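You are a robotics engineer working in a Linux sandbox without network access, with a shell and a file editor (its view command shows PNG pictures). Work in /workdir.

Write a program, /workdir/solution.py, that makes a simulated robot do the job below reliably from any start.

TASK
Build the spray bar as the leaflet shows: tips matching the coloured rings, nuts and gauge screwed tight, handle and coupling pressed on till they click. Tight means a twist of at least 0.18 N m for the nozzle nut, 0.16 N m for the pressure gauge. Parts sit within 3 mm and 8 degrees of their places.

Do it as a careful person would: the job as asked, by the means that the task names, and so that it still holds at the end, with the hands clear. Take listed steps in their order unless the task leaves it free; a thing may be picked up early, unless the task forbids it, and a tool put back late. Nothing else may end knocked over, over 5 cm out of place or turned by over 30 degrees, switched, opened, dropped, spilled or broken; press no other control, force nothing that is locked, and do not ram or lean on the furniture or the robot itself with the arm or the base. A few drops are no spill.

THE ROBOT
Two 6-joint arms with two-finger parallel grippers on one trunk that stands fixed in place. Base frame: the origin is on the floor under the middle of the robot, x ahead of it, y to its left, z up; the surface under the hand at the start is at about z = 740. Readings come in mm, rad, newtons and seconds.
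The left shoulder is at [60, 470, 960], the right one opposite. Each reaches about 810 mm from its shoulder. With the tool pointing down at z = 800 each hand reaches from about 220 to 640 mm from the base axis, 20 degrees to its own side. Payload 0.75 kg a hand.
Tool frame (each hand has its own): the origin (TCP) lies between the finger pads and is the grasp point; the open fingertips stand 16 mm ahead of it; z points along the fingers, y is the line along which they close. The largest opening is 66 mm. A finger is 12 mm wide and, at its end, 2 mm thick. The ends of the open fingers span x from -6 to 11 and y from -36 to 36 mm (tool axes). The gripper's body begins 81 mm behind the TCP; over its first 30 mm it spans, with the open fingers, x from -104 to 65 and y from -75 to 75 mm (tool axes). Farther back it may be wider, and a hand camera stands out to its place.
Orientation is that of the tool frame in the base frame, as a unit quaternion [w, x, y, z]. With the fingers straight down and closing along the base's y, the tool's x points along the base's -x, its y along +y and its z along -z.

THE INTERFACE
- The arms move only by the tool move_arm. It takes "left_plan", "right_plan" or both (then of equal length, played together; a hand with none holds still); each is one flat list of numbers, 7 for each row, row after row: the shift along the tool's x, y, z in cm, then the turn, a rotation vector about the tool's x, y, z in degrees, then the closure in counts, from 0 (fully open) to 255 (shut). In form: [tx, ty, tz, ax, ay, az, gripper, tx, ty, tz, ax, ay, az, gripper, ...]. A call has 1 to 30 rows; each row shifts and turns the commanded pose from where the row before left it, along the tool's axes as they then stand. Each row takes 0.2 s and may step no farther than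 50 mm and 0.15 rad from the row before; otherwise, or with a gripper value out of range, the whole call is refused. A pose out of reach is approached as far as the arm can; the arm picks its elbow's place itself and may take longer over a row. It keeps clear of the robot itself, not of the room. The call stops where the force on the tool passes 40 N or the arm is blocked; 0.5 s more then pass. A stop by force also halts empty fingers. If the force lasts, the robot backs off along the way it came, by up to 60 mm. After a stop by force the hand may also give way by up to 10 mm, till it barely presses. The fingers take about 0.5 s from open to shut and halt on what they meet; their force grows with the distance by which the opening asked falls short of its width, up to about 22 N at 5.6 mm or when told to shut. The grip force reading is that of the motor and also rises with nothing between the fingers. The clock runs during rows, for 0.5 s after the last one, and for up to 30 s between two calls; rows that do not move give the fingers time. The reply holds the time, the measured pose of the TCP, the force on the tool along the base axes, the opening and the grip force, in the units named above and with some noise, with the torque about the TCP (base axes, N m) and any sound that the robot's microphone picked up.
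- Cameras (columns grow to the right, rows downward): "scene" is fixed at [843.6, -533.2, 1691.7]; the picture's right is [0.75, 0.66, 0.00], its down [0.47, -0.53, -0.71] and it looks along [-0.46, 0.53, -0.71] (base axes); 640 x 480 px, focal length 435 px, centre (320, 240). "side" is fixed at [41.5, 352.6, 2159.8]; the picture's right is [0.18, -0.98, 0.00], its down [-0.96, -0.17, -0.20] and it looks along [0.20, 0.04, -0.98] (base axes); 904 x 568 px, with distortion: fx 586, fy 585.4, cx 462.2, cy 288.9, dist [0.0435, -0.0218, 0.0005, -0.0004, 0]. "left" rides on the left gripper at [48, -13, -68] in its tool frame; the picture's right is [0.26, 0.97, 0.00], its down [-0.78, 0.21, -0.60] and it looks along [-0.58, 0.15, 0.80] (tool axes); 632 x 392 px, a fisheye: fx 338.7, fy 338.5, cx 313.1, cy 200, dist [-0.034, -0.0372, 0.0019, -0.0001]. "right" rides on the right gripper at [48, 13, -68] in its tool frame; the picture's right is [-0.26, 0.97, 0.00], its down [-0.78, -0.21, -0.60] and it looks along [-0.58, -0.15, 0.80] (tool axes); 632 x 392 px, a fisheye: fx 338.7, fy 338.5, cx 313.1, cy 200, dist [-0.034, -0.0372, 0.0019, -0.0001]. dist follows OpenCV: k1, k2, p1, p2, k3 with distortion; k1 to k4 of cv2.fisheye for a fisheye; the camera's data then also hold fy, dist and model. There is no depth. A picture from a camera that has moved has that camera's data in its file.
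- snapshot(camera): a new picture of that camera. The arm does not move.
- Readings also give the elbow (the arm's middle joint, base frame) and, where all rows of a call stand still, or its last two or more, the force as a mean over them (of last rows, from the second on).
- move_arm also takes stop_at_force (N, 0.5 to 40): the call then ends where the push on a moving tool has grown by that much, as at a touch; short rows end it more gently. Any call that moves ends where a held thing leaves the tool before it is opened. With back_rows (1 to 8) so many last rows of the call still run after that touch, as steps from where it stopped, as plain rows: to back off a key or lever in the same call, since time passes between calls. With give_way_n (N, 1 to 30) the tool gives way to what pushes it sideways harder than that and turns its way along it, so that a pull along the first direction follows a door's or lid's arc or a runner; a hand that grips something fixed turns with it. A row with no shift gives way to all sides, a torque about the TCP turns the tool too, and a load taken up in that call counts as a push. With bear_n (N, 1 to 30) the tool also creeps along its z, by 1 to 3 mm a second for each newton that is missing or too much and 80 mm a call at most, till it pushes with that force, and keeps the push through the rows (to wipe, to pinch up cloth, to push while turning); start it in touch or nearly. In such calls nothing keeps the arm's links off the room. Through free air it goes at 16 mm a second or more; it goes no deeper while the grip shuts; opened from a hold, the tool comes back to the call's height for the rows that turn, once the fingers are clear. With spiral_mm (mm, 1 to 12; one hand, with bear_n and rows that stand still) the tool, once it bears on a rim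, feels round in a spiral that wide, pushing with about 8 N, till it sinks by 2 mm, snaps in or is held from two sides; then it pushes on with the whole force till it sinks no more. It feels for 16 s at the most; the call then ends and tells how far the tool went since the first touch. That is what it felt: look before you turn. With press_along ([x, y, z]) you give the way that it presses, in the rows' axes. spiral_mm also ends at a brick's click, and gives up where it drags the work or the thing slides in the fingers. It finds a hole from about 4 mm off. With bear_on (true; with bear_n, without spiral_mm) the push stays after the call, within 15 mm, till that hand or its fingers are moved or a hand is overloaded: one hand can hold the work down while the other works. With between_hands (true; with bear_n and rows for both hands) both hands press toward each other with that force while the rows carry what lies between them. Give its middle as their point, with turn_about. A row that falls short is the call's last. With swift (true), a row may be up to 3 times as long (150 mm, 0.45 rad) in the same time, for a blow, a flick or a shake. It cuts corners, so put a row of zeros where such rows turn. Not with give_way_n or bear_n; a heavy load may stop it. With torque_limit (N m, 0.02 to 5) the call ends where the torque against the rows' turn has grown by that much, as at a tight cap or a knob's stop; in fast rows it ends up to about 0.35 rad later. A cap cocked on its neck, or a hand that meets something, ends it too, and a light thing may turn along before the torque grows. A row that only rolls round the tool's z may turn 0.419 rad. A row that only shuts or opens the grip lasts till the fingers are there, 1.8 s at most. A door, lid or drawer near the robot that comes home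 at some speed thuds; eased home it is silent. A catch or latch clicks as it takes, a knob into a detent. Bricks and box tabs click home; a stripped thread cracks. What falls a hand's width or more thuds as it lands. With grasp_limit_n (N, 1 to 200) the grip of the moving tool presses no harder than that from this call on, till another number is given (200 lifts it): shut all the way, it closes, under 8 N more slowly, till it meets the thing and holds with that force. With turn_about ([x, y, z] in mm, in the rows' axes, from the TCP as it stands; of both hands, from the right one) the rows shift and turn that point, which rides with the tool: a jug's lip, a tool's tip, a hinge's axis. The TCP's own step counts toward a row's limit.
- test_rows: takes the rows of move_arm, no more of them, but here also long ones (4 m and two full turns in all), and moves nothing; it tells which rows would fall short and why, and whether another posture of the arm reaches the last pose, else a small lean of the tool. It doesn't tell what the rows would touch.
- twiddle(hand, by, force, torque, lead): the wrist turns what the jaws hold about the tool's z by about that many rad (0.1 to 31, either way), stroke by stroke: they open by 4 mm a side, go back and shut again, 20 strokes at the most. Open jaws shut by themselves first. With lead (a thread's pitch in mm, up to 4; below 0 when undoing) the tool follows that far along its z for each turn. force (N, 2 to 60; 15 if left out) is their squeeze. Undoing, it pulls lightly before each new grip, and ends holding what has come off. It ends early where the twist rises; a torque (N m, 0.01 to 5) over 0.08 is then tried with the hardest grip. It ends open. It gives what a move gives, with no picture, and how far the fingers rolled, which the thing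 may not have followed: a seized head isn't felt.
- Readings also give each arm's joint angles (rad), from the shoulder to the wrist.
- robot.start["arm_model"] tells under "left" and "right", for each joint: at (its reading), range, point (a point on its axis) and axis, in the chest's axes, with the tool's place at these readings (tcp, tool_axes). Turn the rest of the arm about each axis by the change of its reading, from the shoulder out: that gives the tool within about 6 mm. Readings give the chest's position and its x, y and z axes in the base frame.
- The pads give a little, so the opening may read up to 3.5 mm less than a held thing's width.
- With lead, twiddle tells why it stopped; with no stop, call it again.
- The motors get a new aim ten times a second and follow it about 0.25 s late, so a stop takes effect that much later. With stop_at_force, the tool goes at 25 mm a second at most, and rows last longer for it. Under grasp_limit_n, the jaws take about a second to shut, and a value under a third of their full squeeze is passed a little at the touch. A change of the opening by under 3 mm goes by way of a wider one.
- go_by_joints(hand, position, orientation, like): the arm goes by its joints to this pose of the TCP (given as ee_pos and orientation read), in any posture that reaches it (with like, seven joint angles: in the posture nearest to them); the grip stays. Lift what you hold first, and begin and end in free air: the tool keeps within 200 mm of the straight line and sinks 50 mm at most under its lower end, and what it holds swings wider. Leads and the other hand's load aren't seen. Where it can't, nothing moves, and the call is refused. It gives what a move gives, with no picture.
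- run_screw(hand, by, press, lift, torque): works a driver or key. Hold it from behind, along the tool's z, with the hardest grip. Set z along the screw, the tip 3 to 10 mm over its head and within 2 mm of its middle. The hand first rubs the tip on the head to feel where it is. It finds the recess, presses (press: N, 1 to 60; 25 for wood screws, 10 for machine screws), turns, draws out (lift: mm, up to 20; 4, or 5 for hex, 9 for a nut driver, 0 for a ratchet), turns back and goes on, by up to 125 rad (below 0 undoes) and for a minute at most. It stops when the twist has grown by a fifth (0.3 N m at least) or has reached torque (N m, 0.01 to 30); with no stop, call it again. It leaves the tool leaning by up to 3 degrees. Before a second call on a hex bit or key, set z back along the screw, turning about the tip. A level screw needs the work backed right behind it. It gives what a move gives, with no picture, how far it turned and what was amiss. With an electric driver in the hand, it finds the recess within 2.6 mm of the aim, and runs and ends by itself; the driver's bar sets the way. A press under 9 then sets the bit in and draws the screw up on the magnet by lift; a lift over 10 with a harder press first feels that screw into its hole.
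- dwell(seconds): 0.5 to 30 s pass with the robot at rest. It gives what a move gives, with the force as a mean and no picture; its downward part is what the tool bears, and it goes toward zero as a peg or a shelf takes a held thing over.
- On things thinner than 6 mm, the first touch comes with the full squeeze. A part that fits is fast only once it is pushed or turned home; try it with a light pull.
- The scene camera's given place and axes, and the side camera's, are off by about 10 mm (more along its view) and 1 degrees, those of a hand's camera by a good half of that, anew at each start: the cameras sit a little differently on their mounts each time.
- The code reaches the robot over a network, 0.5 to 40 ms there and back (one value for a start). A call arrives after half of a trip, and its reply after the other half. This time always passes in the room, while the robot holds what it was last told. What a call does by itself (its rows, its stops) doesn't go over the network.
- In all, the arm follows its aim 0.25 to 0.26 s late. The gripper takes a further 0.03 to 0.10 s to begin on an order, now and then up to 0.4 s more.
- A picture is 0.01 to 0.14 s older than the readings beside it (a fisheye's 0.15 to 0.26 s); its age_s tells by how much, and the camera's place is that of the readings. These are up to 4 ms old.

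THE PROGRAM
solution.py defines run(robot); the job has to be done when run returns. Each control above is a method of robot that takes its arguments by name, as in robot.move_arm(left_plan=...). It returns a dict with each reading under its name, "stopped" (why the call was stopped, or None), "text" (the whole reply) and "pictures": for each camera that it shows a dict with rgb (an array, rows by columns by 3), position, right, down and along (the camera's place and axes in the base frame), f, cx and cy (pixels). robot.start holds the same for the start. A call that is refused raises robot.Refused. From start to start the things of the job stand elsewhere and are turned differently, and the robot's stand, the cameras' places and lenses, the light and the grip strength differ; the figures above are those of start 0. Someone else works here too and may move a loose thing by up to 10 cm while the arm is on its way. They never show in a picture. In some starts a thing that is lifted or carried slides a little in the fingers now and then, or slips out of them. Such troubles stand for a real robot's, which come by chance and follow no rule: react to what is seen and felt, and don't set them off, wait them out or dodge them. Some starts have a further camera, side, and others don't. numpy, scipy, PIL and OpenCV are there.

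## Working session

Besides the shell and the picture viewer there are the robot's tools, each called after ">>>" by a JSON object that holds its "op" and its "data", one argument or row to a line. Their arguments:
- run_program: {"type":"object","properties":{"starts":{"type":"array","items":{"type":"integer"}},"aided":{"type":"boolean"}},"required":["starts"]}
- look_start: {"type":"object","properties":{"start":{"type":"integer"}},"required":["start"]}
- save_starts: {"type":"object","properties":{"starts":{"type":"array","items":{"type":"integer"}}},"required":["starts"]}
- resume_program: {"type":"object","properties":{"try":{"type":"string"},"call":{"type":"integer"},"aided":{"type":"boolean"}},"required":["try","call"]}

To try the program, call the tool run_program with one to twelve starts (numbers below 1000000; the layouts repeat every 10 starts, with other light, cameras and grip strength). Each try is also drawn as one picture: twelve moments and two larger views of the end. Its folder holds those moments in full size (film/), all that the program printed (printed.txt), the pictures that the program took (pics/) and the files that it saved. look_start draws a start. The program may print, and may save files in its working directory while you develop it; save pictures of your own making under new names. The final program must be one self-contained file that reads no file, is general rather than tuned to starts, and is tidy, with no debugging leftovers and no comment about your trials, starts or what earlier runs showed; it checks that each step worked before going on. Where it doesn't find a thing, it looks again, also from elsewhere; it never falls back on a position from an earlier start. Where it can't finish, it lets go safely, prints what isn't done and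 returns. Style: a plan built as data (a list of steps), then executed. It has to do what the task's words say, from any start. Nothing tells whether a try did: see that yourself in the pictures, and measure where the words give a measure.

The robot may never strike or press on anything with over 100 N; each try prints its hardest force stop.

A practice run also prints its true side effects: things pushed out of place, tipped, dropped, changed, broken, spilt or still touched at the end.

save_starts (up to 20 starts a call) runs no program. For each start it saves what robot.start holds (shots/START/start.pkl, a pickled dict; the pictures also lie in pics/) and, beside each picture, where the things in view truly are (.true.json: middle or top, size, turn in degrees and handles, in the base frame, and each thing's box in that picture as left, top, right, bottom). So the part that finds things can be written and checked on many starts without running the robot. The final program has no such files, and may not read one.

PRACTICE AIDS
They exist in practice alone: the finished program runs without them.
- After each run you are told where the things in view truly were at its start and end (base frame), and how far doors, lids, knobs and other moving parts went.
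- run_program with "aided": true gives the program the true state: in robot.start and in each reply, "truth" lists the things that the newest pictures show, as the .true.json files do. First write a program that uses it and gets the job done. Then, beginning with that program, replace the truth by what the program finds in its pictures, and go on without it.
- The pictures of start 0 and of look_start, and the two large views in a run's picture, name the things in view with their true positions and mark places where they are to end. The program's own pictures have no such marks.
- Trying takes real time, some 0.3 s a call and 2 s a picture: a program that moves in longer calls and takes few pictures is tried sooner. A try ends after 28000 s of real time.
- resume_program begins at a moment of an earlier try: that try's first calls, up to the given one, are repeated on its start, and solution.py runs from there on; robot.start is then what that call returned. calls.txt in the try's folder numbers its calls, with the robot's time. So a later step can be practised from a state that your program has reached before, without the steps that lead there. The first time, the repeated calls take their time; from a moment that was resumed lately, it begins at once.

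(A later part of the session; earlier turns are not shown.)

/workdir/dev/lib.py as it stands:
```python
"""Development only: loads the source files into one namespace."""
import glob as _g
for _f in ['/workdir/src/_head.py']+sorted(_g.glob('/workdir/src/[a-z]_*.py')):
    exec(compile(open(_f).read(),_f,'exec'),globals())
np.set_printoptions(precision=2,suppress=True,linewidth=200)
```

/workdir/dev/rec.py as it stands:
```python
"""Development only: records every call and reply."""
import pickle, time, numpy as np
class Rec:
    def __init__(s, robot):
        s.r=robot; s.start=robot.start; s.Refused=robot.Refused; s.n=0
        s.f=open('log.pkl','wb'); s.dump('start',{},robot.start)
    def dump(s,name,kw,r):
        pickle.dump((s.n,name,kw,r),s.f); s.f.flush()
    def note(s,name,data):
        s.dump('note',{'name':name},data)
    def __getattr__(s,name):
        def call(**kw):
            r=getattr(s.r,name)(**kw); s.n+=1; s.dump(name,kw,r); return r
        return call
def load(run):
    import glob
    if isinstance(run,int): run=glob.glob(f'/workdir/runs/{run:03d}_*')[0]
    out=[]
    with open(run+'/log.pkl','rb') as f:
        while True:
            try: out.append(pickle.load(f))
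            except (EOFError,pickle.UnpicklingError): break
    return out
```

View /workdir/v/a.png

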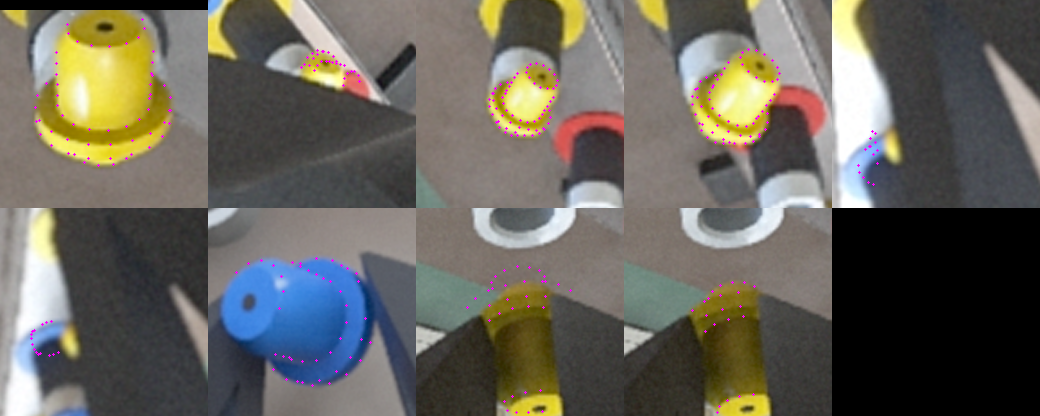

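```bash
cd /workdir; wc -l src/*; cat src/m_job.py
```

```text
   12 src/_head.py
   83 src/a_geometry.py
   64 src/b_chain.py
  110 src/c_shapes.py
  115 src/d_things.py
  232 src/e_vision.py
  100 src/f_calibration.py
  139 src/g_arm.py
  161 src/h_finding.py
   57 src/i_room.py
  117 src/j_bench.py
  248 src/k_planning.py
  232 src/l_hands.py
  287 src/m_job.py
 1957 total
# ---------------------------------------------------------------- the job

@dataclass(eq=False)
class Seat:
    """A part's place on the bar, with the heights that its foot passes on the way in."""

    kind: Kind | None       # for a tip, known once the ring is read
    y: float
    clear: float            # above this it touches nothing
    mouth: float            # here the fit gets close
    rest: float             # here it stays when let go
    play: float             # how far off the axis it still goes in
    clicks: bool = False

    def frame(self, bar, height=None):
        return bar @ shift((0, self.y, self.kind.foot + (self.rest if height is None else height)))


@dataclass
class Thread:
    sink: float             # how far the part goes down till it is tight
    free: float             # the angle that it turns before it can be tight
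    torque: float           # what the wrist must read: the torque asked for, its own friction, and its noise
    squeeze: float          # the grip at which the fingers slip before the thread can strip


@dataclass
class Step:
    words: str
    action: Callable
    arguments: tuple = ()


class Job(Hands):
    PECKS = np.array([(0, 0, 0), (0, 0, 0), (1, 0, 0), (-1, 0, 0), (0, 1, 0), (0, -1, 0)])

    def __init__(self, robot):
        super().__init__(robot)
        self.empty_seats = []
        self.mounted = {}       # seat: the part's frame on the bar

    def survey(self, seats):
        """Finds the mat, the easel and the bar, and notes which tip the ring at each of the seats asks for."""
        self.get_bearings()
        if not self.search(lambda: all(self.bench.ring_tips()), 8):
            raise Trouble("the colours of the rings can't be made out")
        for seat, tip in zip(seats, self.bench.ring_tips()):
            seat.kind = tip

    def at_hand(self, kinds, belief):
        """Whether there is a part of these kinds for each seat that is still empty."""
        return all(len(self.bench.parts(kind, belief)) >= sum(seat.kind is kind for seat in self.empty_seats)
                   for kind in kinds)

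    def _mount(self, seat, frame):
        self.mounted[seat] = frame
        self.bench.built = sum([seat.kind.shape.turned(frame) for seat, frame in self.mounted.items()], BAR)
        self.empty_seats = [other for other in self.empty_seats if other is not seat]
        self.bench.wanted = [kind for kind in KINDS if any(other.kind is kind for other in self.empty_seats)]
        self.bench.loose = [part for part in self.bench.loose if part.kind in self.bench.wanted]

    # ------------------------------------------------------------ making room

    def lay_out(self, seats):
        """Finds the parts, and brings those forward that the growing spray bar would get in the way of."""
        bench = self.bench
        self.empty_seats = list(seats)
        self.search(lambda: self.at_hand(KINDS, 0.33), 12)
        for part in bench.parts(belief=0.25):
            last = max((i for i, seat in enumerate(seats) if seat.kind is part.kind), default=0)
            later = [(seat.kind.shape, seat.frame(bench.bar)) for seat in seats[:last]]
            if part in bench.loose and trouble_to_pick(self.arms, bench.bodies(part.place) + later, part) > 5:
                now = trouble_to_pick(self.arms, bench.bodies(part.place), part)
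                if now > 4:
                    self.make_room(part)
                if trouble_to_pick(self.arms, bench.bodies(part.place) + later, part) > max(5, now + 1):
                    self.set_aside(part)

    def set_aside(self, part):
        seat = next(seat for seat in self.empty_seats if seat.kind is part.kind)
        route = Route(self.arms, self.bench, [part], seat.frame(self.bench.bar), aside=True)
        if np.isfinite(route.cost):
            self.fetch(route)
            self.set_down(route.arm, self.hover_with_load(route.arm, route.goals)[1])

    def make_room(self, part):
        """Moves what keeps the hand from a part: a neighbour, or an end of the bar. Tells whether it moved anything."""
        bench, bodies = self.bench, self.bench.bodies(part.place)
        options = [(trouble_to_pick(self.arms, bodies, part) - 1, None, ())]
        for other in bench.parts():
            if 14 < flat_distance(other.place, part.place) < 170:
                rest = [body for body in bodies if body[1] is not other.frame]
                cost = trouble_to_pick(self.arms, rest, part) + trouble_to_pick(self.arms, bench.bodies(other.place), other) / 4
                options.append((cost, self.set_aside, (other,)))
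        for (y, pivot), way in itertools.product((FEET, FEET[::-1]), (45, -45)):
            motion = bench.bar @ turned_about(Y * pivot, spin(Z, way / (y - pivot))) @ inv(bench.bar)
            bar = motion @ bench.bar
            rest = [(shape, bar if shape is bench.built else frame) for shape, frame in bodies]
            others = Room([other.body for other in bench.parts()] + [(BOARD, np.eye(4))])
            if norm(apply(bar, Y * 30)[:2] - (0, 30)) < 35 and others.kept(bar[None], BAR.points, -9)[0] > 1:
                options.append((trouble_to_pick(self.arms, rest, part) + 1, self.slide_bar, (y, motion)))
        _, action, arguments = min(options, key=lambda option: option[0])
        if action:
            action(*arguments)
        return bool(action)

    def slide_bar(self, y, motion):
        """Takes the bar by its sides over one of its feet and slides it about the other one."""
        bench, width = self.bench, 39
        frames = bench.bar @ upright((0, y, 32), 90) @ pose(spin(Z, np.array([0, np.pi])))[:, None] \
            @ pose(spin(Y, LEANS[np.abs(LEANS) < 0.4])) @ shift(-PAD)
        room = Room([body for body in bench.bodies() if body[0] is not bench.built])
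        arm = min(self.arms, key=lambda arm: flat_distance(arm.model.shoulder, frames[0, 0, :3, 3]))
        best = cheapest(arm, frames, hand_costs(arm, room, frames, width) + hand_costs(arm, room, motion @ frames, width))
        if not best:
            raise Trouble("the bar is out of reach")
        tool = frames[best]
        self.travel(arm, raised(tool, 90), opening_for(width))
        self.come_down(arm, tool, 2.5)
        self.check(arm, arm.close())
        self.glide(arm, motion @ tool, pace=0.12, gain=0)
        self.check(arm, arm.release(opening_for(width)))
        bench.bar = levelled(arm.tool @ inv(tool) @ bench.bar)
        self.rise(arm, 90, rest=2)
        self.look(arm)

    # ------------------------------------------------------------ putting parts in

    def put_in(self, seat):
        """Brings a part to the seat, by way of the mat if it must change hands or be stood up, and puts it in."""
        bench, kind = self.bench, seat.kind
        self.search(lambda: self.at_hand([kind], 0.25), 3)
        for _ in range(5):
            if not self.search(lambda: bench.parts(kind), 14):
                raise Trouble(f"no {kind.name} is to be seen")
            bar = bench.bar
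            route = Route(self.arms, bench, bench.parts(kind), seat.frame(bar))
            if route.cost > 3 * RELAY and self.make_room(route.part):
                continue
            if np.isinf(route.cost):
                route.part.belief *= 0.6
                bench.suspect(route.part.place, 60)
                raise Trouble(f"the {kind.name} is out of reach")
            self.fetch(route)
            arm = route.arm
            for peck in self.PECKS:
                goal, frame, seen = self.hover_with_load(arm, route.goals, route.seat[:3, 3], seat.clear - seat.rest + 18)
                if not goal.seat:
                    self.set_down(arm, frame)
                    break
                if self.insert(arm, seat, inv(bar) @ shift(peck * seat.play) @ frame, seen):
                    return self.inspect(arm, seat)
                self.rise(arm, seat.clear - seat.mouth + 20)
            else:
                raise Trouble(f"the {kind.name} does not find its way in")
        raise Trouble(f"the {kind.name} does not get to its place")

    def insert(self, arm, seat, posture, bar):
        """Lowers the load into its seat and lets go. Where it stands on the rim instead, keeps it and tells so."""
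        load = arm.load
        below = [frame for other, frame in self.mounted.items() if other.y == seat.y]
        centre = (below[-1][:3, 3] - Y * seat.y) * (1, 1, 0) if seat.kind in TIPS else 0
        tool = pose(levelled(bar)[:3, :3] @ posture[:3, :3], apply(bar, posture[:3, 3] + centre)) @ inv(load.frame)
        foot = apply(load.frame, -Z * seat.kind.foot)

        def at(height):
            return raised(tool, height - seat.rest)

        arm.heard = ""
        if seat.clear > seat.mouth:
            self.come_down(arm, at(seat.clear + 3), 2.2, foot)
        self.come_down(arm, at(seat.mouth + 3.5), seat.play + 0.2, foot)
        if self.sink(arm, at(seat.mouth - (5 if seat.clicks else 7)), 2, foot) > 2.8:
            return False
        if seat.clicks:
            for depth in (3, 9, 14, 19, 24):
                if "snap" not in arm.heard:
                    self.glide(arm, at(seat.rest - depth), pace=0.15, gain=0)
            if "snap" not in arm.heard:
                return False
        elif seat.mouth - seat.rest > 10:
            self.sink(arm, at(seat.rest + 1.5), 3, foot)
        self.check(arm, arm.release(opening_for(load.width)))
        return True

    def inspect(self, arm, seat):
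        """Looks whether the part sits in its seat; if it doesn't seem to, once more from farther back."""
        bench, kind = self.bench, seat.kind
        for up, back in ((45, 0), (10, 35)):
            self.glide(arm, raised(arm.tool, up) @ shift(-Z * back), pace=0.4, rest=2)
            view, bar = self.look(arm, stock=bool(back))
            frame, others = seat.frame(bar), bench.fixtures()
            fit = locate(view, kind.shape, frame, trust((0.8, 0.8, 2), (3, 3, 3)), others)
            off = gap(fit.frame, frame)
            if fit.score > 0.35 and abs(off[2]) < 5.5 and norm(off[3:5]) < 0.2:
                return self._mount(seat, seat.frame(np.eye(4)) @ shift(bar[:3, :3].T @ off[:3] * (0.7, 0.7, 0)))
        fit = find_perched(view, kind, bar, seat.y, {seat.mouth, seat.clear}, others)
        if fit.score > 0.4:
            bench.loose.append(Part(kind, fit.frame, 0.7))
        bench.suspect(frame[:3, 3], 70)
        raise Trouble(f"the {kind.name} does not sit in its place")

    # ------------------------------------------------------------ screwing

    def tighten(self, seat, thread):
        """Turns a part stroke by stroke, pushing it onto its thread, till the wrist feels that it is tight."""
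        bench, kind, grip = self.bench, seat.kind, seat.kind.grips[0]
        frame = seat.frame(bench.bar)
        arm, start, sweep = best_stroke(self.arms, Room(bench.bodies(), frame[:3, 3]), kind, frame)
        if not arm:
            raise Trouble(f"no hand can turn the {kind.name}")
        arm.intent = start
        self.travel(arm, raised(start, 45), opening_for(grip.width))
        axis = seat.frame(self.look(arm, stock=False)[1])[:3, 3]
        start = shift(axis - frame[:3, 3]) @ start
        plumb = start[2, 2] < -0.995

        def arc(first, last, push=0.0, lead=0.0):
            angles = np.linspace(first, last, 3 + int(abs(last - first) / 0.05))[1:]
            return arm.model.angles(np.array([raised(turned_about(axis, spin(Z, -angle)) @ start, -push - lead * angle)
                                              for angle in angles]))

        self.come_down(arm, start, 2.0)
        turned, twists, tight = 0.0, [0.0] * 5, False
        while not tight:
            if turned > 2 * thread.free + 6:
                raise Trouble(f"the {kind.name} does not get tight")
            if turned:
                self.check(arm, arm.follow(arc(angle, 0), 2.8 if plumb else 1.2, swift=True))
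            self.check(arm, arm.close(thread.squeeze))
            if not grip.holds(arm.opening):
                raise Trouble(f"the fingers did not close on the {kind.name} as they should")
            angle, push = 0.0, 3 - arm.miss(start)[2]
            while not tight and angle < sweep - 0.05:
                step = min(sweep - angle, max(thread.free - turned, (0.44 - max(twists[-1], 0)) / 1.6))
                self.check(arm, arm.follow(arc(angle, angle + step, push, 0.25), 1.6 if plumb else 1.0, gain=0,
                                           way=Arm.PUSHING if plumb else None, swift=True))
                angle, turned, twists = angle + step, turned + step, twists[1:] + [arm.twist]
                tight = twists[-1] > thread.torque or np.mean(twists) > thread.torque - 0.05
            self.check(arm, arm.release(opening_for(grip.width)))
        self.rise(arm, 45)
        self._mount(seat, seat.frame(np.eye(4), seat.rest - thread.sink))


def make_plan(job):
    """The leaflet's steps, in its order."""
    strainers = [Seat(STRAINER, y, 78, 78, 54, 1.3) for y in NOZZLES]
    tips = [Seat(None, y, 86.7, 86.7, 80.7, 1.9) for y in NOZZLES]
    nuts = [Seat(NUT, y, 103.1, 80, 73, 1.5) for y in NOZZLES]
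    gauge = Seat(GAUGE, PORT, 66, 66, 57, 1.9)
    coupling = Seat(COUPLING, INLET, 81, 81, 58, 1.7, clicks=True)
    handle = Seat(HANDLE, VALVE, 74, 74, 64.8, 1.3, clicks=True)
    plan = [Step("find the bar and read its rings", job.survey, (tips,)),
            Step("lay out the parts", job.lay_out, (strainers + tips + nuts + [gauge, coupling, handle],))]
    for name, seats in (("a strainer", strainers), ("the matching tip", tips)):
        plan += [Step(f"put {name} in nozzle {n}", job.put_in, (seat,)) for n, seat in enumerate(seats, 1)]
    for n, seat in enumerate(nuts, 1):
        plan += [Step(f"put a nut on nozzle {n}", job.put_in, (seat,)),
                 Step(f"tighten the nut on nozzle {n}", job.tighten, (seat, Thread(4, 11.4, 0.29, 200)))]
    return plan + [Step("put the gauge in its port", job.put_in, (gauge,)),
                   Step("tighten the gauge", job.tighten, (gauge, Thread(3, 12.8, 0.27, 17))),
                   Step("press the coupling on", job.put_in, (coupling,)),
                   Step("press the handle on", job.put_in, (handle,))]


def carry_out(job, step, attempts=8):
    """Does a step, freeing the hands and beginning again after any trouble. Tells whether it is done."""
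    for attempt in range(attempts):
        try:
            if attempt:
                job.free_hands()
            step.action(*step.arguments)
            return True
        except (Trouble, job.robot.Refused) as trouble:
            print(f"{step.words}: {trouble}")
    return False


def run(robot):
    job = Job(robot)
    plan = make_plan(job)
    while plan and carry_out(job, plan[0]):
        plan.pop(0)
    leave = Step("take the hands away", job.withdraw)
    if not carry_out(job, leave):
        plan.append(leave)
    print("not done: " + "; ".join(step.words for step in plan) if plan else "the spray bar is built")
```

```bash
cd /workdir; cat src/h_finding.py; cat dev/u16.py
```

```text
# ---------------------------------------------------------------- finding the loose parts and the easel

BENCH_X, BENCH_Y = (-264, 330), (-540, 620)


def toned(colours, tone):
    """How strongly colours have a tone: above 0 they may have it, and 1 more stands for a clear difference."""
    hue, saturation, value = np.moveaxis(cv2.cvtColor(colours, cv2.COLOR_RGB2HSV), -1, 0)
    vividness = saturation * value / (value + 30)
    if tone == "white":
        return 3.0 * np.log((value * (1 - saturation) + 30) / 80)
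    if tone == "dark":
        return -2.5 * np.log((value + 30) / 200) - 8 * np.maximum(vividness - 0.15, 0)
    return 4.0 * vividness * np.exp(-(wrap(hue - tone, 360) / (12 if tone < 90 else 25)) ** 2 / 2)


def patches(view, kinds, others):
    """Where the bench shows a patch of a kind's tone and size: (kind, pixel), the strongest first."""
    grid = plane(BENCH_X, BENCH_Y, 12, 2.0)
    pixels = view.pixels(grid)
    colours = sample(view.image, pixels)
    free = np.float32(sample(view.free, pixels, cv2.INTER_NEAREST) * (norm(grid - view.eye, axis=2) < 560))
    circle = np.exp(2j * np.pi * np.arange(16) / 16)
    found = []
    for kind in kinds:
        share, tone = (cv2.GaussianBlur(layer, (0, 0), kind.size / 4) for layer in (free, free * toned(colours, kind.tone)))
        tone = np.where(share > 0.3, tone / (share + 1e-6), np.float32(-99))
        cells = np.argwhere((tone == cv2.dilate(tone, np.ones((int(kind.size) | 1,) * 2))) & (share > 0.7)
                            & (grid[..., 0] > BENCH_X[0] + 10))
        around = (cells @ [1j, 1])[:, None] + circle * (0.9 * kind.size + 2)
        around = sample(tone, np.stack([around.real, around.imag], -1), cv2.INTER_NEAREST, cv2.BORDER_REPLICATE)
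        around = np.sort(np.where(around > -99, around, 99), 1)
        strength = tone[tuple(cells.T)] - around[np.arange(len(cells)), np.sum(around < 99, 1) * 2 // 3]
        cells, strength = tuple(cells[strength > 0.5].T), strength[strength > 0.5]
        clear = view.shows(view.at_height(pixels[cells], -5), others, -3.0)
        found += [(value, kind, pixel) for value, pixel in zip(strength[clear], pixels[cells][clear])]
    return [patch[1:] for patch in sorted(found, key=lambda patch: -patch[0])]


def grounds(place, radius):
    """The levels that the bench has within a radius of the place."""
    return set(floor(place + radius * np.array([X + Y, X - Y, -X - Y, Y - X])))


def rest_priors(kind, frame, spread):
    """How well the frame of a part is known if it rests flat and, at the mat's edge, if it leans on that."""
    standing = abs(frame[2, 2]) > 0.99
    tilt, turn = 0.5 if standing else 3, 1 if standing and kind.round else 10
    priors = [trust((spread, spread, 0.7), (tilt, tilt, turn))]
    if len(grounds(frame[:3, 3], 18)) > 1 and (kind.base > 8 or not standing):
        priors.append(trust((spread, spread, 4), (12, 12, turn)))
    return priors


def grounded(view, shape, frame):
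    """The frame moved along the line of sight till the shape touches the bench."""
    points, way = apply(frame, shape.edges[:, :3]), frame[:3, 3] - view.eye
    levels = np.minimum(floor(points + 2 * (X + Y)), floor(points - 2 * (X + Y)))
    return shift(way * np.max(levels - points[:, 2]) / way[2]) @ frame


def filled(view, shape, frame):
    """The share of the shape's silhouette that differs in colour from what lies around it."""
    eye = apply(inv(frame), view.eye)
    outline = view.pixels(apply(frame, shape.outline(eye)[:, :3]))
    border = 0.2 * np.ptp(outline, axis=0).max()
    pixels = np.stack(np.meshgrid(*np.linspace(outline.min(0) - border, outline.max(0) + border, 26).T), -1)
    inside = shape.covers(eye, apply(inv(frame), view.eye + 900 * view.rays(pixels.reshape(-1, 2))), 0.0)
    inside = np.uint8(inside.reshape(26, 26))
    near, far = (cv2.dilate(inside, np.ones((size, size))) for size in (3, 7))
    free = sample(view.free, pixels, cv2.INTER_NEAREST) > 0
    colours = np.sqrt(sample(view.image, pixels) + 20)
    within, around = colours[free & (inside > 0)], colours[free & (far > near)]
    if min(len(within), len(around)) < 10:
        return 0.0
    return np.mean(np.tanh(np.quantile(norm(within[:, None] - around, axis=2), 0.15, axis=1) / 1.5) ** 2)


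def rate_part(view, kind, start, expected, priors, others, doubt=0.4):
    """Fits a part; the score also counts how likely its posture is and, by the doubt, how well it is filled."""
    fits = [fit_edges([(view, kind.shape)], start, prior, (4, 3, 2, 1.5), others, expected) for prior in priors]
    for leaning in fits[1:]:
        leaning.score *= 0.9
        leaning.frame = grounded(view, kind.shape, leaning.frame)
    fit = max(fits, key=lambda fit: fit.score)
    if fit.count:
        fit.score *= (filled(view, kind.shape, fit.frame) ** doubt * min(1, 1.2 * fit.seen)
                      * np.interp(fit.frame[2, 2], (-1, 0.5, 1), (0.75, 0.88, 1)))
    return fit


def recognise(view, kind, pixel, others):
    """The fit of a part of this kind that shows at the pixel, standing or else lying."""
    best = Fit(np.eye(4))
    for tilts, tries in (((0,), 4), (kind.rests, 6)):
        starts = []
        for tilt, ground in itertools.product(tilts, (0, TABLE)):
            count = 16 if tilt % 180 else 1 if kind.round else 8
            height = kind.resting(tilt)[2, 3]
            place = view.at_height(pixel, ground + height) - Z * height
            if ground in grounds(place, 0.5 * kind.size):
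                for frame in kind.resting(tilt, np.arange(count) * np.pi / 8, place):
                    priors = rest_priors(kind, frame, 0.45 * kind.size)
                    draws, seeds = (300, 3) if count == 1 else (60, 1)
                    frames, scores = scan(view, kind.shape, frame, priors[-1], draws, seeds=seeds)
                    starts += [(score, start, frame, priors) for score, start in zip(scores, frames)]
        for start in sorted(starts, key=lambda start: -start[0])[:tries]:
            best = max(best, rate_part(view, kind, *start[1:], others), key=lambda fit: fit.score)
        if best.score > 0.66:
            break
    return best


def find_perched(view, kind, bar, y, tops, others):
    """The fit of a part that has come to rest askew on its seat, at one of the heights, or on the bar beside it."""
    headings, prior = np.arange(12) * np.pi / 6, trust((5, 5, 3), 10)
    frames = [kind.resting(tilt, headings, (0, y, top - 3)) for tilt in (10, 40, 70, 100, 135, 170) for top in tops]
    frames += [kind.resting(tilt, headings, (0, y + side, BAR_TOP)) for tilt in (0, *kind.rests) for side in (-35, 35)]
    starts = []
    for frame in bar @ np.concatenate(frames):
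        (start,), (score,) = scan(view, kind.shape, frame, prior, 150, seeds=1)
        core = view.pixels(apply(start, kind.size / 3 * DRAWS[None, :30, :3]))
        starts.append((score * np.mean(toned(sample(view.image, core), kind.tone) > 0.4), start, frame))
    fits = [rate_part(view, kind, start, frame, [prior], others)
            for score, start, frame in sorted(starts, key=lambda start: -start[0])[:12] if score > 0.2]
    return max(fits, key=lambda fit: fit.score, default=Fit(bar))


def find_parts(view, kinds, others, known=()):
    """The parts that a view shows on the bench, as pairs of kind and fit; known pairs of kind and frame come first."""
    places = [(kind, view.pixels(frame[:3, 3]), norm(frame[:3, 3] - view.eye) < 200) for kind, frame in known]
    found = [(kind, rate_part(view, kind, frame, frame, rest_priors(kind, frame, 4), others, 0.1 if near else 0.4))
             for (kind, frame), (_, _, near) in zip(known, places)]

    def hidden(pixel, parts):
        return not view.shows(view.at_height([pixel], -5), [(kind.shape, fit.frame) for kind, fit in parts], -1.5)[0]

    for kind, pixel, near in places + [(*patch, False) for patch in patches(view, kinds, others)[:30]]:
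        if near or not hidden(pixel, [pair for pair in found if pair[1].score > 0.6]):
            found.append((kind, recognise(view, kind, pixel, others)))
    parts = []
    for kind, fit in sorted(found, key=lambda pair: -pair[1].score * pair[0].size ** 0.3):
        if fit.score > 0.3 and not hidden(view.pixels(fit.frame[:3, 3]), parts):
            parts.append((kind, fit))
    return parts


def find_easel(views):
    """The frame of the leaflet's easel, from where the bright sheet borders on the table."""
    edges = EASEL.edges[::2]
    inward = 5 * np.cross(SHEET[:3, 0], edges[:, 3:])
    places = plane((125, 290), (-180, 180), 0, 5.0).reshape(-1, 3)
    frames = pose(spin(Z, np.radians(np.arange(-20, 21, 2.0)))[:, None], places).reshape(-1, 4, 4)
    scores = np.zeros(len(frames))
    for view, part in itertools.product(views, np.array_split(np.arange(len(frames)), 8)):
        paper = np.log(view.image.min(2) + 20) - 2 * np.ptp(view.image, axis=2) / (view.image.max(2) + 20)
        inside, outside = (view.pixels(apply(frames[part], edges[:, :3] + side * inward)) for side in (1, -1))
        free = sample(view.free, inside, cv2.INTER_NEAREST) * sample(view.free, outside, cv2.INTER_NEAREST)
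        scores[part] += np.sum(free * np.clip(sample(paper, inside) - sample(paper, outside), -1, 1), 1)
    return fit_edges([(view, EASEL) for view in views], frames[scores.argmax()], trust((5, 5, 0.3), (0.3, 0.3, 2)),
                     (6, 4, 3, 2))
from tools import *
import harness; harness.log=lambda *a:None
V=noted('026_start54'); ims=[]; P=np.array([0,70,92.])
c=[v for v in V if v.n>=239 and v.shows(P[None])[0] and norm(v.eye-P)<300]
for v in c[:6]:
    v,job,arm=view_at('026_start54',v.n,V); job,_=checkpoint('026_start54',203); b=job.bench; bar=v.items[0][1]; o=b.fixtures()
    frame=bar@shift((0,70,80.7+7.4)); fit=locate(v,TIPS[1].shape,frame,trust((.8,.8,2),3),o); off=gap(fit.frame,frame)
    t=time.time(); f=find_perched(v,TIPS[1],bar,70,{86.7},o)
    print(v.n,'d %.0f'%norm(v.eye-P),'seat %.2f'%fit.score,off[2].round(1),norm(off[3:5]).round(2),'perched %.2f'%f.score,f.frame[:3,3],f.frame[:3,2],'%.1f s'%(time.time()-t),'| none: %.2f'%find_perched(v,TIPS[0],bar,140,{86.7},o).score,'%.2f'%find_perched(v,TIPS[1],bar,140,{86.7},o).score,'%.2f'%find_perched(v,NUT,bar,0,{80,103},o).score)
    ims.append(draw(v,[(TIPS[1].shape,f.frame)],s=2.6,crop=(P,40),gamma=.7))
V=noted('026_start52'); v,job,arm=view_at('026_start52',237,V); s,f=v.items[1]; tool=v.frame@inv(arm.model.mount)
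t=time.time(); fit=locate(v,s,f,trust((3,.3,4),18,tool[:3,:3]),count=3000,enough=1); print(fit.score,np.degrees(gap(fit.frame,f)[3:]),time.time()-t)
ims.append(draw(v,[(s,fit.frame)],s=1.8,crop=(f[:3,3],58),gamma=.7))
V=noted('026_start54'); v,job,arm=view_at('026_start54',231,V); s,f=v.items[1]; tool=v.frame@inv(arm.model.mount)
f=raised(f,2.7); fit=fit_edges([(v,s)],f,trust((1.2,.3,.7),(.7,2,1.5),tool[:3,:3]),(8,6,4,3,2,1.5)); print(fit.score,gap(fit.frame,f)); ims.append(draw(v,[(s,fit.frame)],s=1.8,crop=(f[:3,3],58),gamma=.7))
fit=locate(v,s,f,trust((3,.3,4),(1.5,12,3),tool[:3,:3]),count=3000,enough=1); print(fit.score,gap(fit.frame,f)); ims.append(draw(v,[(s,fit.frame)],s=1.8,crop=(f[:3,3],58),gamma=.7))
save(ims,5)
```

```bash
cd /workdir; cat dev/tools.py; cat dev/harness.py; cat dev/ed.py; ls runs
```

```text
from lib import *
from rec import load
from PIL import Image, ImageDraw
import pickle,time,sys
def nominal_mount(st,h):
    ch=Chain(st,h); p=st['pictures'][h]
    return inv(ch.forward(ch.read(st,h)))@pose(nearest_rotation(np.transpose([p['right'],p['down'],p['along']])),p['position'])
def logviews(run):
    L=load('/workdir/runs/'+run); st=L[0][3]; out=[]; ch={h:Chain(st,h) for h in('left','right')}; last=st
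    for n,name,kw,r in L:
        if isinstance(r,dict) and 'left_ee_pos' in r: last=r
        if name=='snapshot' and kw['camera'] in ch:
            h=kw['camera']; v=View(r['pictures'][h],ch[h].read(last,h),last[h+'_width']); v.h=h; v.n=n
            v.frame=ch[h].forward(v.angles)@nominal_mount(st,h); out.append(v)
    return out,st
def draw(v,items=(),s=1.5,mask=False,text=None,crop=None,gamma=1):
    im=v.rgb.copy() if gamma==1 else np.uint8(255*(v.rgb/255.)**gamma)
    im=cv2.resize(im,None,fx=s,fy=s,interpolation=cv2.INTER_CUBIC)
    if mask:
        cs,_=cv2.findContours(cv2.resize(v.free,None,fx=s,fy=s,interpolation=cv2.INTER_NEAREST),cv2.RETR_LIST,cv2.CHAIN_APPROX_NONE); cv2.drawContours(im,cs,-1,(0,255,255),1)
    for shape,T in items:
        eye=apply(inv(T),v.eye); e=shape.outline(eye); P=apply(T,e[:,:3])
        if v.free is not None: P=P[v.shows(P)]
        for u,w in (v.pixels(P)+.5)*s-.5: cv2.circle(im,(int(round(u)),int(round(w))),1,(255,0,255),-1)
    if crop is not None:
        P,r=crop; u,w=(v.pixels(np.array(P,float))+.5)*s; im=np.array(Image.fromarray(im).crop((int(u-r*s),int(w-r*s),int(u-r*s)+int(2*r*s),int(w-r*s)+int(2*r*s))))
    if text: cv2.putText(im,text,(4,14),0,0.45,(0,255,255),1,cv2.LINE_AA)
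    return im
def save(ims,cols,name='a'):
    h=max(i.shape[0] for i in ims); w=max(i.shape[1] for i in ims); W=np.zeros((h*((len(ims)+cols-1)//cols),w*cols,3),np.uint8)
    for k,i in enumerate(ims): W[k//cols*h:k//cols*h+i.shape[0],k%cols*w:k%cols*w+i.shape[1]]=i
    Image.fromarray(W).save(f'/workdir/v/{name}.png')
def calibrate(runs,verbose=False):
    V=[]
    for run in runs:
        v,st=logviews(run); V+=v
    cal={}
    for h in('left','right'):
        vs=[v for v in V if v.h==h]; pick={round(v.opening):v for v in vs if v.opening>30}
        M,sc=find_mount(list(pick.values()),nominal_mount(st,h)); c=cal[h]=Calibration(Chain(st,h),M)
        for v in vs:
            v.mask_fingers(M); t=time.time(); c.tweak=np.eye(4); pred=c.tool(v.angles); v.ok=c.place(v,BOARD+BAR)
            g=gap(c.tool(v.angles),pred)
            if verbose: print(h,v.n,v.ok,'%.2f %4d'%(v.board.score,v.board.count),g[:3],np.degrees(g[3:]),'%.2f'%(time.time()-t))
        if verbose: print(c.errors[:3],np.degrees(c.errors[3:12]),c.errors[12:15],np.degrees(c.errors[15:]),inv(c._parts(c.errors)[0])[:3,3])
        for v in vs:
            c.tweak=np.eye(4); v.frame=c.camera(v.angles); n=len(c.sightings)
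            if v.ok: c.place(v,BOARD+BAR); del c.sightings[n:]
    return V,cal
def cached(name='t5.pkl'):
    V,cal=pickle.load(open('/workdir/dev/'+name,'rb'))
    for v in V: thaw(v)
    return V,cal
def best_views(V,P,n=8):
    P=np.array(P,float); c=[v for v in V if v.ok and v.shows(P+np.array([[0,0,0],[12,0,0],[-12,0,0],[0,12,0],[0,-12,0.]])).all() and not BOARD.covers(v.eye,P[None])[0]]
    return sorted(c,key=lambda v:norm(v.eye-P))[:n]
def ortho_view(v,P,r=40,res=0.25,gamma=.7):
    """picture resampled on the vertical plane through P that faces the camera"""
    P=np.array(P,float); side=unit(np.cross(Z,v.eye-P)); s=np.arange(-r,r,res)
    G=P+s[None,:,None]*side-s[:,None,None]*Z
    im=np.uint8(255*(sample(v.image,v.pixels(G),cv2.INTER_CUBIC).clip(0,255)/255)**gamma).copy()
    for k in range(-r,r,10): i=int((k+r)/res); cv2.line(im,(i,0),(i,6),(0,255,255)); cv2.line(im,(0,i),(6,i),(0,255,255))
    cv2.putText(im,'%d el%.0f d%.0f'%(v.n,np.degrees(np.arcsin(unit(v.eye-P)[2])),norm(v.eye-P)),(10,20),0,.45,(0,255,255))
    return im
from scipy.optimize import least_squares
from scipy.spatial import cKDTree
def fit_dims(vs,build,p,fixed=(),reaches=(6,5,4,3,2,2,1.5),others=()):
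    p=dict(p); keys=[k for k in p if k not in fixed]
    def proj(v,shape,T,vis=False):
        eye=apply(inv(T),v.eye); e=shape.outline(eye)
        if vis:
            e=e[~shape.covers(eye,e[:,:3])]; e=e[v.shows(apply(T,e[:,:3]))]
            for o in others: e=e[~o.covers(v.eye,apply(T,e[:,:3]),0.)]
        P=apply(T,e[:,:3]); uv=v.pixels(P); return P,uv,unit(v.pixels(P+.05*e[:,3:]@T[:3,:3].T)-uv)@[[0,1],[-1,0]]
    for R in reaches:
        sh,T=build(p); ms=[]
        for v in vs:
            P,uv,n=proj(v,sh,T,True); o,w=v.find_edges(uv,n,R); ms.append((P,uv+n*o[:,None],w))
        def res(x):
            sh,T=build({**p,**{k:p[k]+d for k,d in zip(keys,x)}}); r=[]
            for v,(P,m,w) in zip(vs,ms):
                Q,uv,n=proj(v,sh,T); i=cKDTree(Q).query(P)[1]; r.append(((uv[i]-m)*n[i]).sum(1)*np.sqrt(w))
            return np.r_[np.concatenate(r),x*.5]
        x=np.zeros(len(keys))
        for _ in range(2):
            r,J=slope(res,x,1e-3); J[np.abs(J).max(1)>30]=0; W=1/(1+(r/(.3*R))**2); x=x-np.linalg.solve(J.T*W@J,J.T*W@r)
        for k,d in zip(keys,x): p[k]+=d
    print({k:round(float(v),2) for k,v in p.items()},'med %.2f'%np.median(np.abs(r)))
    return p,build(p)
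def closeups(vs,shape,T,P,r,n=5,px=280):
    out=[]
    for v in vs[:n]:
        rp=r/norm(v.eye-P)*338; out.append(draw(v,[(shape,T)],s=px/2/rp,crop=(P,rp),gamma=.7)[:px,:px])
    return out+[np.zeros((9,9,3),np.uint8)]*(n-len(out))
def noted(run):
    """views of a run with the frames and fits that were noted"""
    L=load('/workdir/runs/'+run); out=[]; last=None
    for n,name,kw,r in L:
        if isinstance(r,dict) and 'left_ee_pos' in r: last=r
        if name=='snapshot' and kw['camera'] in('left','right'):
            h=kw['camera']; v=View(r['pictures'][h],None,last[h+'_width']); v.h=h; v.n=n; v.items=[]; v.note=None; out.append(v)
        if name=='note' and kw['name']=='view': out[-1].frame,out[-1].note=r
        if name=='note' and kw['name']=='fit': out[-1].items.append(r[1:])
    return out
def surveys(name='s1.pkl'):
    D=pickle.load(open('/workdir/dev/'+name,'rb'))
    for V,cal in D.values():
        for v in V: thaw(v)
    return D
def thaw(v):
    v.image=cv2.GaussianBlur(v.rgb.astype(np.float32),(0,0),0.5); v.soft=np.sqrt(cv2.GaussianBlur(v.image,(0,0),1.8)+20)
def checkpoint(run,n):
    import harness,glob,io
    ns=sorted(int(f.split('ck')[-1][:-4]) for f in glob.glob('/workdir/runs/%s/ck*.pkl'%run)); k=max(x for x in ns if x<=n)
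    return harness.U(open('/workdir/runs/%s/ck%d.pkl'%(run,k),'rb')).load()[1:]
def view_at(run,n,V=None):
    job,plan=checkpoint(run,n); v=next(v for v in (V or noted(run)) if v.n==n)
    arm=next(a for a in job.arms if a.side==v.h); v.mask_fingers(arm.model.mount); return v,job,arm
"""Development only: runs the sources with logging and checkpoints."""
import lib, pickle, time, sys, traceback
from lib import *
from rec import Rec
G=lib.__dict__; R=None; LOG=None
def log(*a):
    print('[%d %.0fs]'%(R.n,R.t),*a,file=LOG,flush=True)
class R2(Rec):
    t=0
    def dump(s,name,kw,r):
        if isinstance(r,dict) and 'time' in r: s.t=r['time']
        Rec.dump(s,name,kw,r)
def f3(v): return '(%s)'%' '.join('%.1f'%x for x in v)
def wrap_(owner,name,after=None,before=None):
    old=getattr(owner,name) if not isinstance(owner,dict) else owner[name]
    def new(*a,**k):
        c=before(*a,**k) if before else None; t=time.process_time(); r=old(*a,**k)
        if after: after(r,c,time.process_time()-t,*a,**k)
        return r
    static=not isinstance(owner,dict) and isinstance(owner.__dict__.get(name),staticmethod)
    if isinstance(owner,dict): owner[name]=new
    else: setattr(owner,name,staticmethod(new) if static else new)
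FITS=[Fit(np.eye(4))]
def a_place(r,c,dt,m,view,*a): 
    g=gap(m.tool(view.angles),c); log('  board %s %.2f/%d moved %s'%(r,FITS[-1].score,FITS[-1].count,f3(g[:3])))
def a_look(r,c,dt,job,arm,stock=True):
    view,bar=r; b=job.bench
    R.note('view',(view.frame,None))
    for shape,f in [(b.built,bar)]+arm.cargo+[p.body for p in b.loose if stock and p.fresh]: R.note('fit',(view.frame,shape,f))
    log('  look',arm.side,'bar',f3(bar[:3,3]),'%.2f'%np.degrees(np.arctan2(bar[1,0],bar[0,0])),'cpu %.1f'%dt,*(['%s %.2f %s%s'%(p.kind.name,p.belief,f3(p.place),' t%.0f'%np.degrees(np.arccos(min(1,p.frame[2,2]))) if p.frame[2,2]<.995 else '') for p in b.loose if p.fresh] if stock else []))
def a_locate(r,c,dt,view,shape,*a,**k): FITS.append(r)
def a_study(r,c,dt,arm,view):
    g=gap(arm.load.frame,c); log('  load',f3(arm.load.frame[:3,3]),'change',f3(g[:3]),f3(np.degrees(g[3:])),'wide %.2f/%d'%(FITS[-1].score,FITS[-1].count))
def a_bar(r,c,dt,b,view,held): log('  barfit',['%.2f/%d'%(f.score,f.count) for f in FITS[c:]])
def a_glide(r,c,dt,arm,goal,**k):
    h=arm.side; log('  glide to',f3(apply(goal,PAD)),'miss',f3(arm.miss(goal)),'Fz',arm.reply[h+'_force'][2],'w',arm.opening,r or '',arm.heard)
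def a_go(r,c,dt,job,arm,goal,*a): log(' go',arm.side,f3(goal[:3,3]),'lean %.0f'%np.degrees(angle_between(goal[:3,2],-Z)),'miss',f3(arm.miss(goal)),'q',arm.angles)
def a_route(r,c,dt,route,*a,**k): log(' route',route.kind.name,f3(route.part.place),route.arm.side,'cost %.1f'%route.cost,'goals',len(route.goals),'cpu %.1f'%dt)
def a_follow(r,c,dt,arm,path,*a,**k):
    if sys._getframe(2).f_code.co_name=='tighten':
        goal=arm.model.tool(path[-1]); h=arm.side
        log('  stroke q5 %.2f'%arm.angles[5],'twist %.2f'%arm.twist,'miss',f3(arm.miss(goal)),'lag5 %.0f'%((arm.angles-arm.aim)[5]*1000),'F',arm.reply[h+'_force'],'T',arm.reply[h+'_torque'],'w',arm.opening,r or '',arm.heard)
def a_close(r,c,dt,arm,*a): log('  closed',arm.opening,arm.reply[arm.side+'_gripper_force'],f3(apply(arm.tool,PAD)))
def a_mount(r,c,dt,job,seat,frame): log(' mounted',seat.kind.name,f3(frame[:3,3]),'%.2f/%d'%(FITS[-1].score,FITS[-1].count),f3(FITS[-1].frame[:3,3]),'tilt %.1f'%np.degrees(angle_between(FITS[-1].frame[:3,2],Z)))
wrap_(Calibration,'place',a_place,lambda m,view,*a:m.tool(view.angles))
wrap_(Hands,'look',a_look); wrap_(G,'locate',a_locate); wrap_(Hands,'_study_load',a_study,lambda arm,view:arm.load.frame)
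wrap_(Bench,'follow_bar',a_bar,lambda *a:len(FITS)); wrap_(Arm,'glide',a_glide); wrap_(Hands,'_go',a_go); wrap_(Route,'__init__',a_route)
wrap_(Arm,'follow',a_follow); wrap_(Arm,'close',a_close); wrap_(Job,'_mount',a_mount)
wrap_(G,'find_mount',lambda r,c,dt,*a:log('mount %.2f'%r[1],f3(r[0][:3,3])))
wrap_(G,'find_easel',lambda r,c,dt,*a:log('easel %.2f'%r.score,f3(r.frame[:3,3])))
for n in('set_aside','make_room','slide_bar'): wrap_(Job,n,None,lambda job,*a,n=n:log(n,*[(x.kind.name,f3(x.place)) for x in a if isinstance(x,Part)]))
_tr=Trouble.__init__
def _trouble(s,*a): _tr(s,*a); log('TROUBLE',*a)
Trouble.__init__=_trouble
SHARED={**{k.name:k for k in KINDS},'BAR':BAR}
class P(pickle.Pickler):
    def persistent_id(s,o):
        if o is R: return 'robot'
        if isinstance(o,(Kind,Shape)): return next((n for n,v in SHARED.items() if v is o),None)
class U(pickle.Unpickler):
    def persistent_load(s,n): return R if n=='robot' else SHARED[n]
def begin(robot):
    global R,LOG
    R=R2(robot); LOG=open('trace.txt','w'); return R
def keep(job,plan,name):
    for a in job.arms:
        if a.last_view is not None: a.last_view.image=a.last_view.soft=a.last_view.rgb=None
    with open(name,'wb') as f: P(f).dump((R.n,job,plan))
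def restore(path):
    R.n,job,plan=U(open(path,'rb')).load(); return job,plan
def main(robot,resume=None,until=None,only=None):
    begin(robot); t0=time.time()
    try:
        if resume: job,plan=restore(resume)
        else: job=Job(R); plan=make_plan(job)
        if only: plan=[s for s in plan if any(o in s.words for o in only+['read its rings'])]
        job.robot=R
        while plan and not (until and until in plan[0].words):
            log('STEP',plan[0].words); keep(job,plan,'ck%d.pkl'%R.n)
            if not carry_out(job,plan[0]): break
            plan.pop(0)
        log('END'); keep(job,plan,'ck%d.pkl'%R.n)
        carry_out(job,Step('leave',job.withdraw))
        print('left:',len(plan),'real %.0f s'%(time.time()-t0))
    except Exception: log(traceback.format_exc()); print(traceback.format_exc()[-400:])
def sub(name,*pairs):
    import glob
    p,=glob.glob('/workdir/src/'+name+'_*.py'); s=open(p).read()
    for a,b in zip(pairs[::2],pairs[1::2]):
        if isinstance(a,tuple):
            i=s.index(a[0]); j=s.index(a[1],i) if a[1] else len(s); s=s[:i]+b+s[j:]
        else:
            assert s.count(a)==1,(s.count(a),a); s=s.replace(a,b)
    open(p,'w').write(s)
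002_start8
003_start0
004_start0
004_start11
005_start0
006_start0
006_start4
007_start0
008_start0
009_start0
010_start0
011_start0
012_start0
013_start0
014_start0
015_start0
016_start0
017_start20
017_start21
017_start22
017_start23
017_start24
017_start25
017_start26
017_start27
017_start28
017_start29
018_start1
019_start30
019_start31
020_start30
021_start32
021_start33
022_start0
023_start42
023_start43
024_start40
024_start46
025_start41
025_start44
026_start52
026_start54
```

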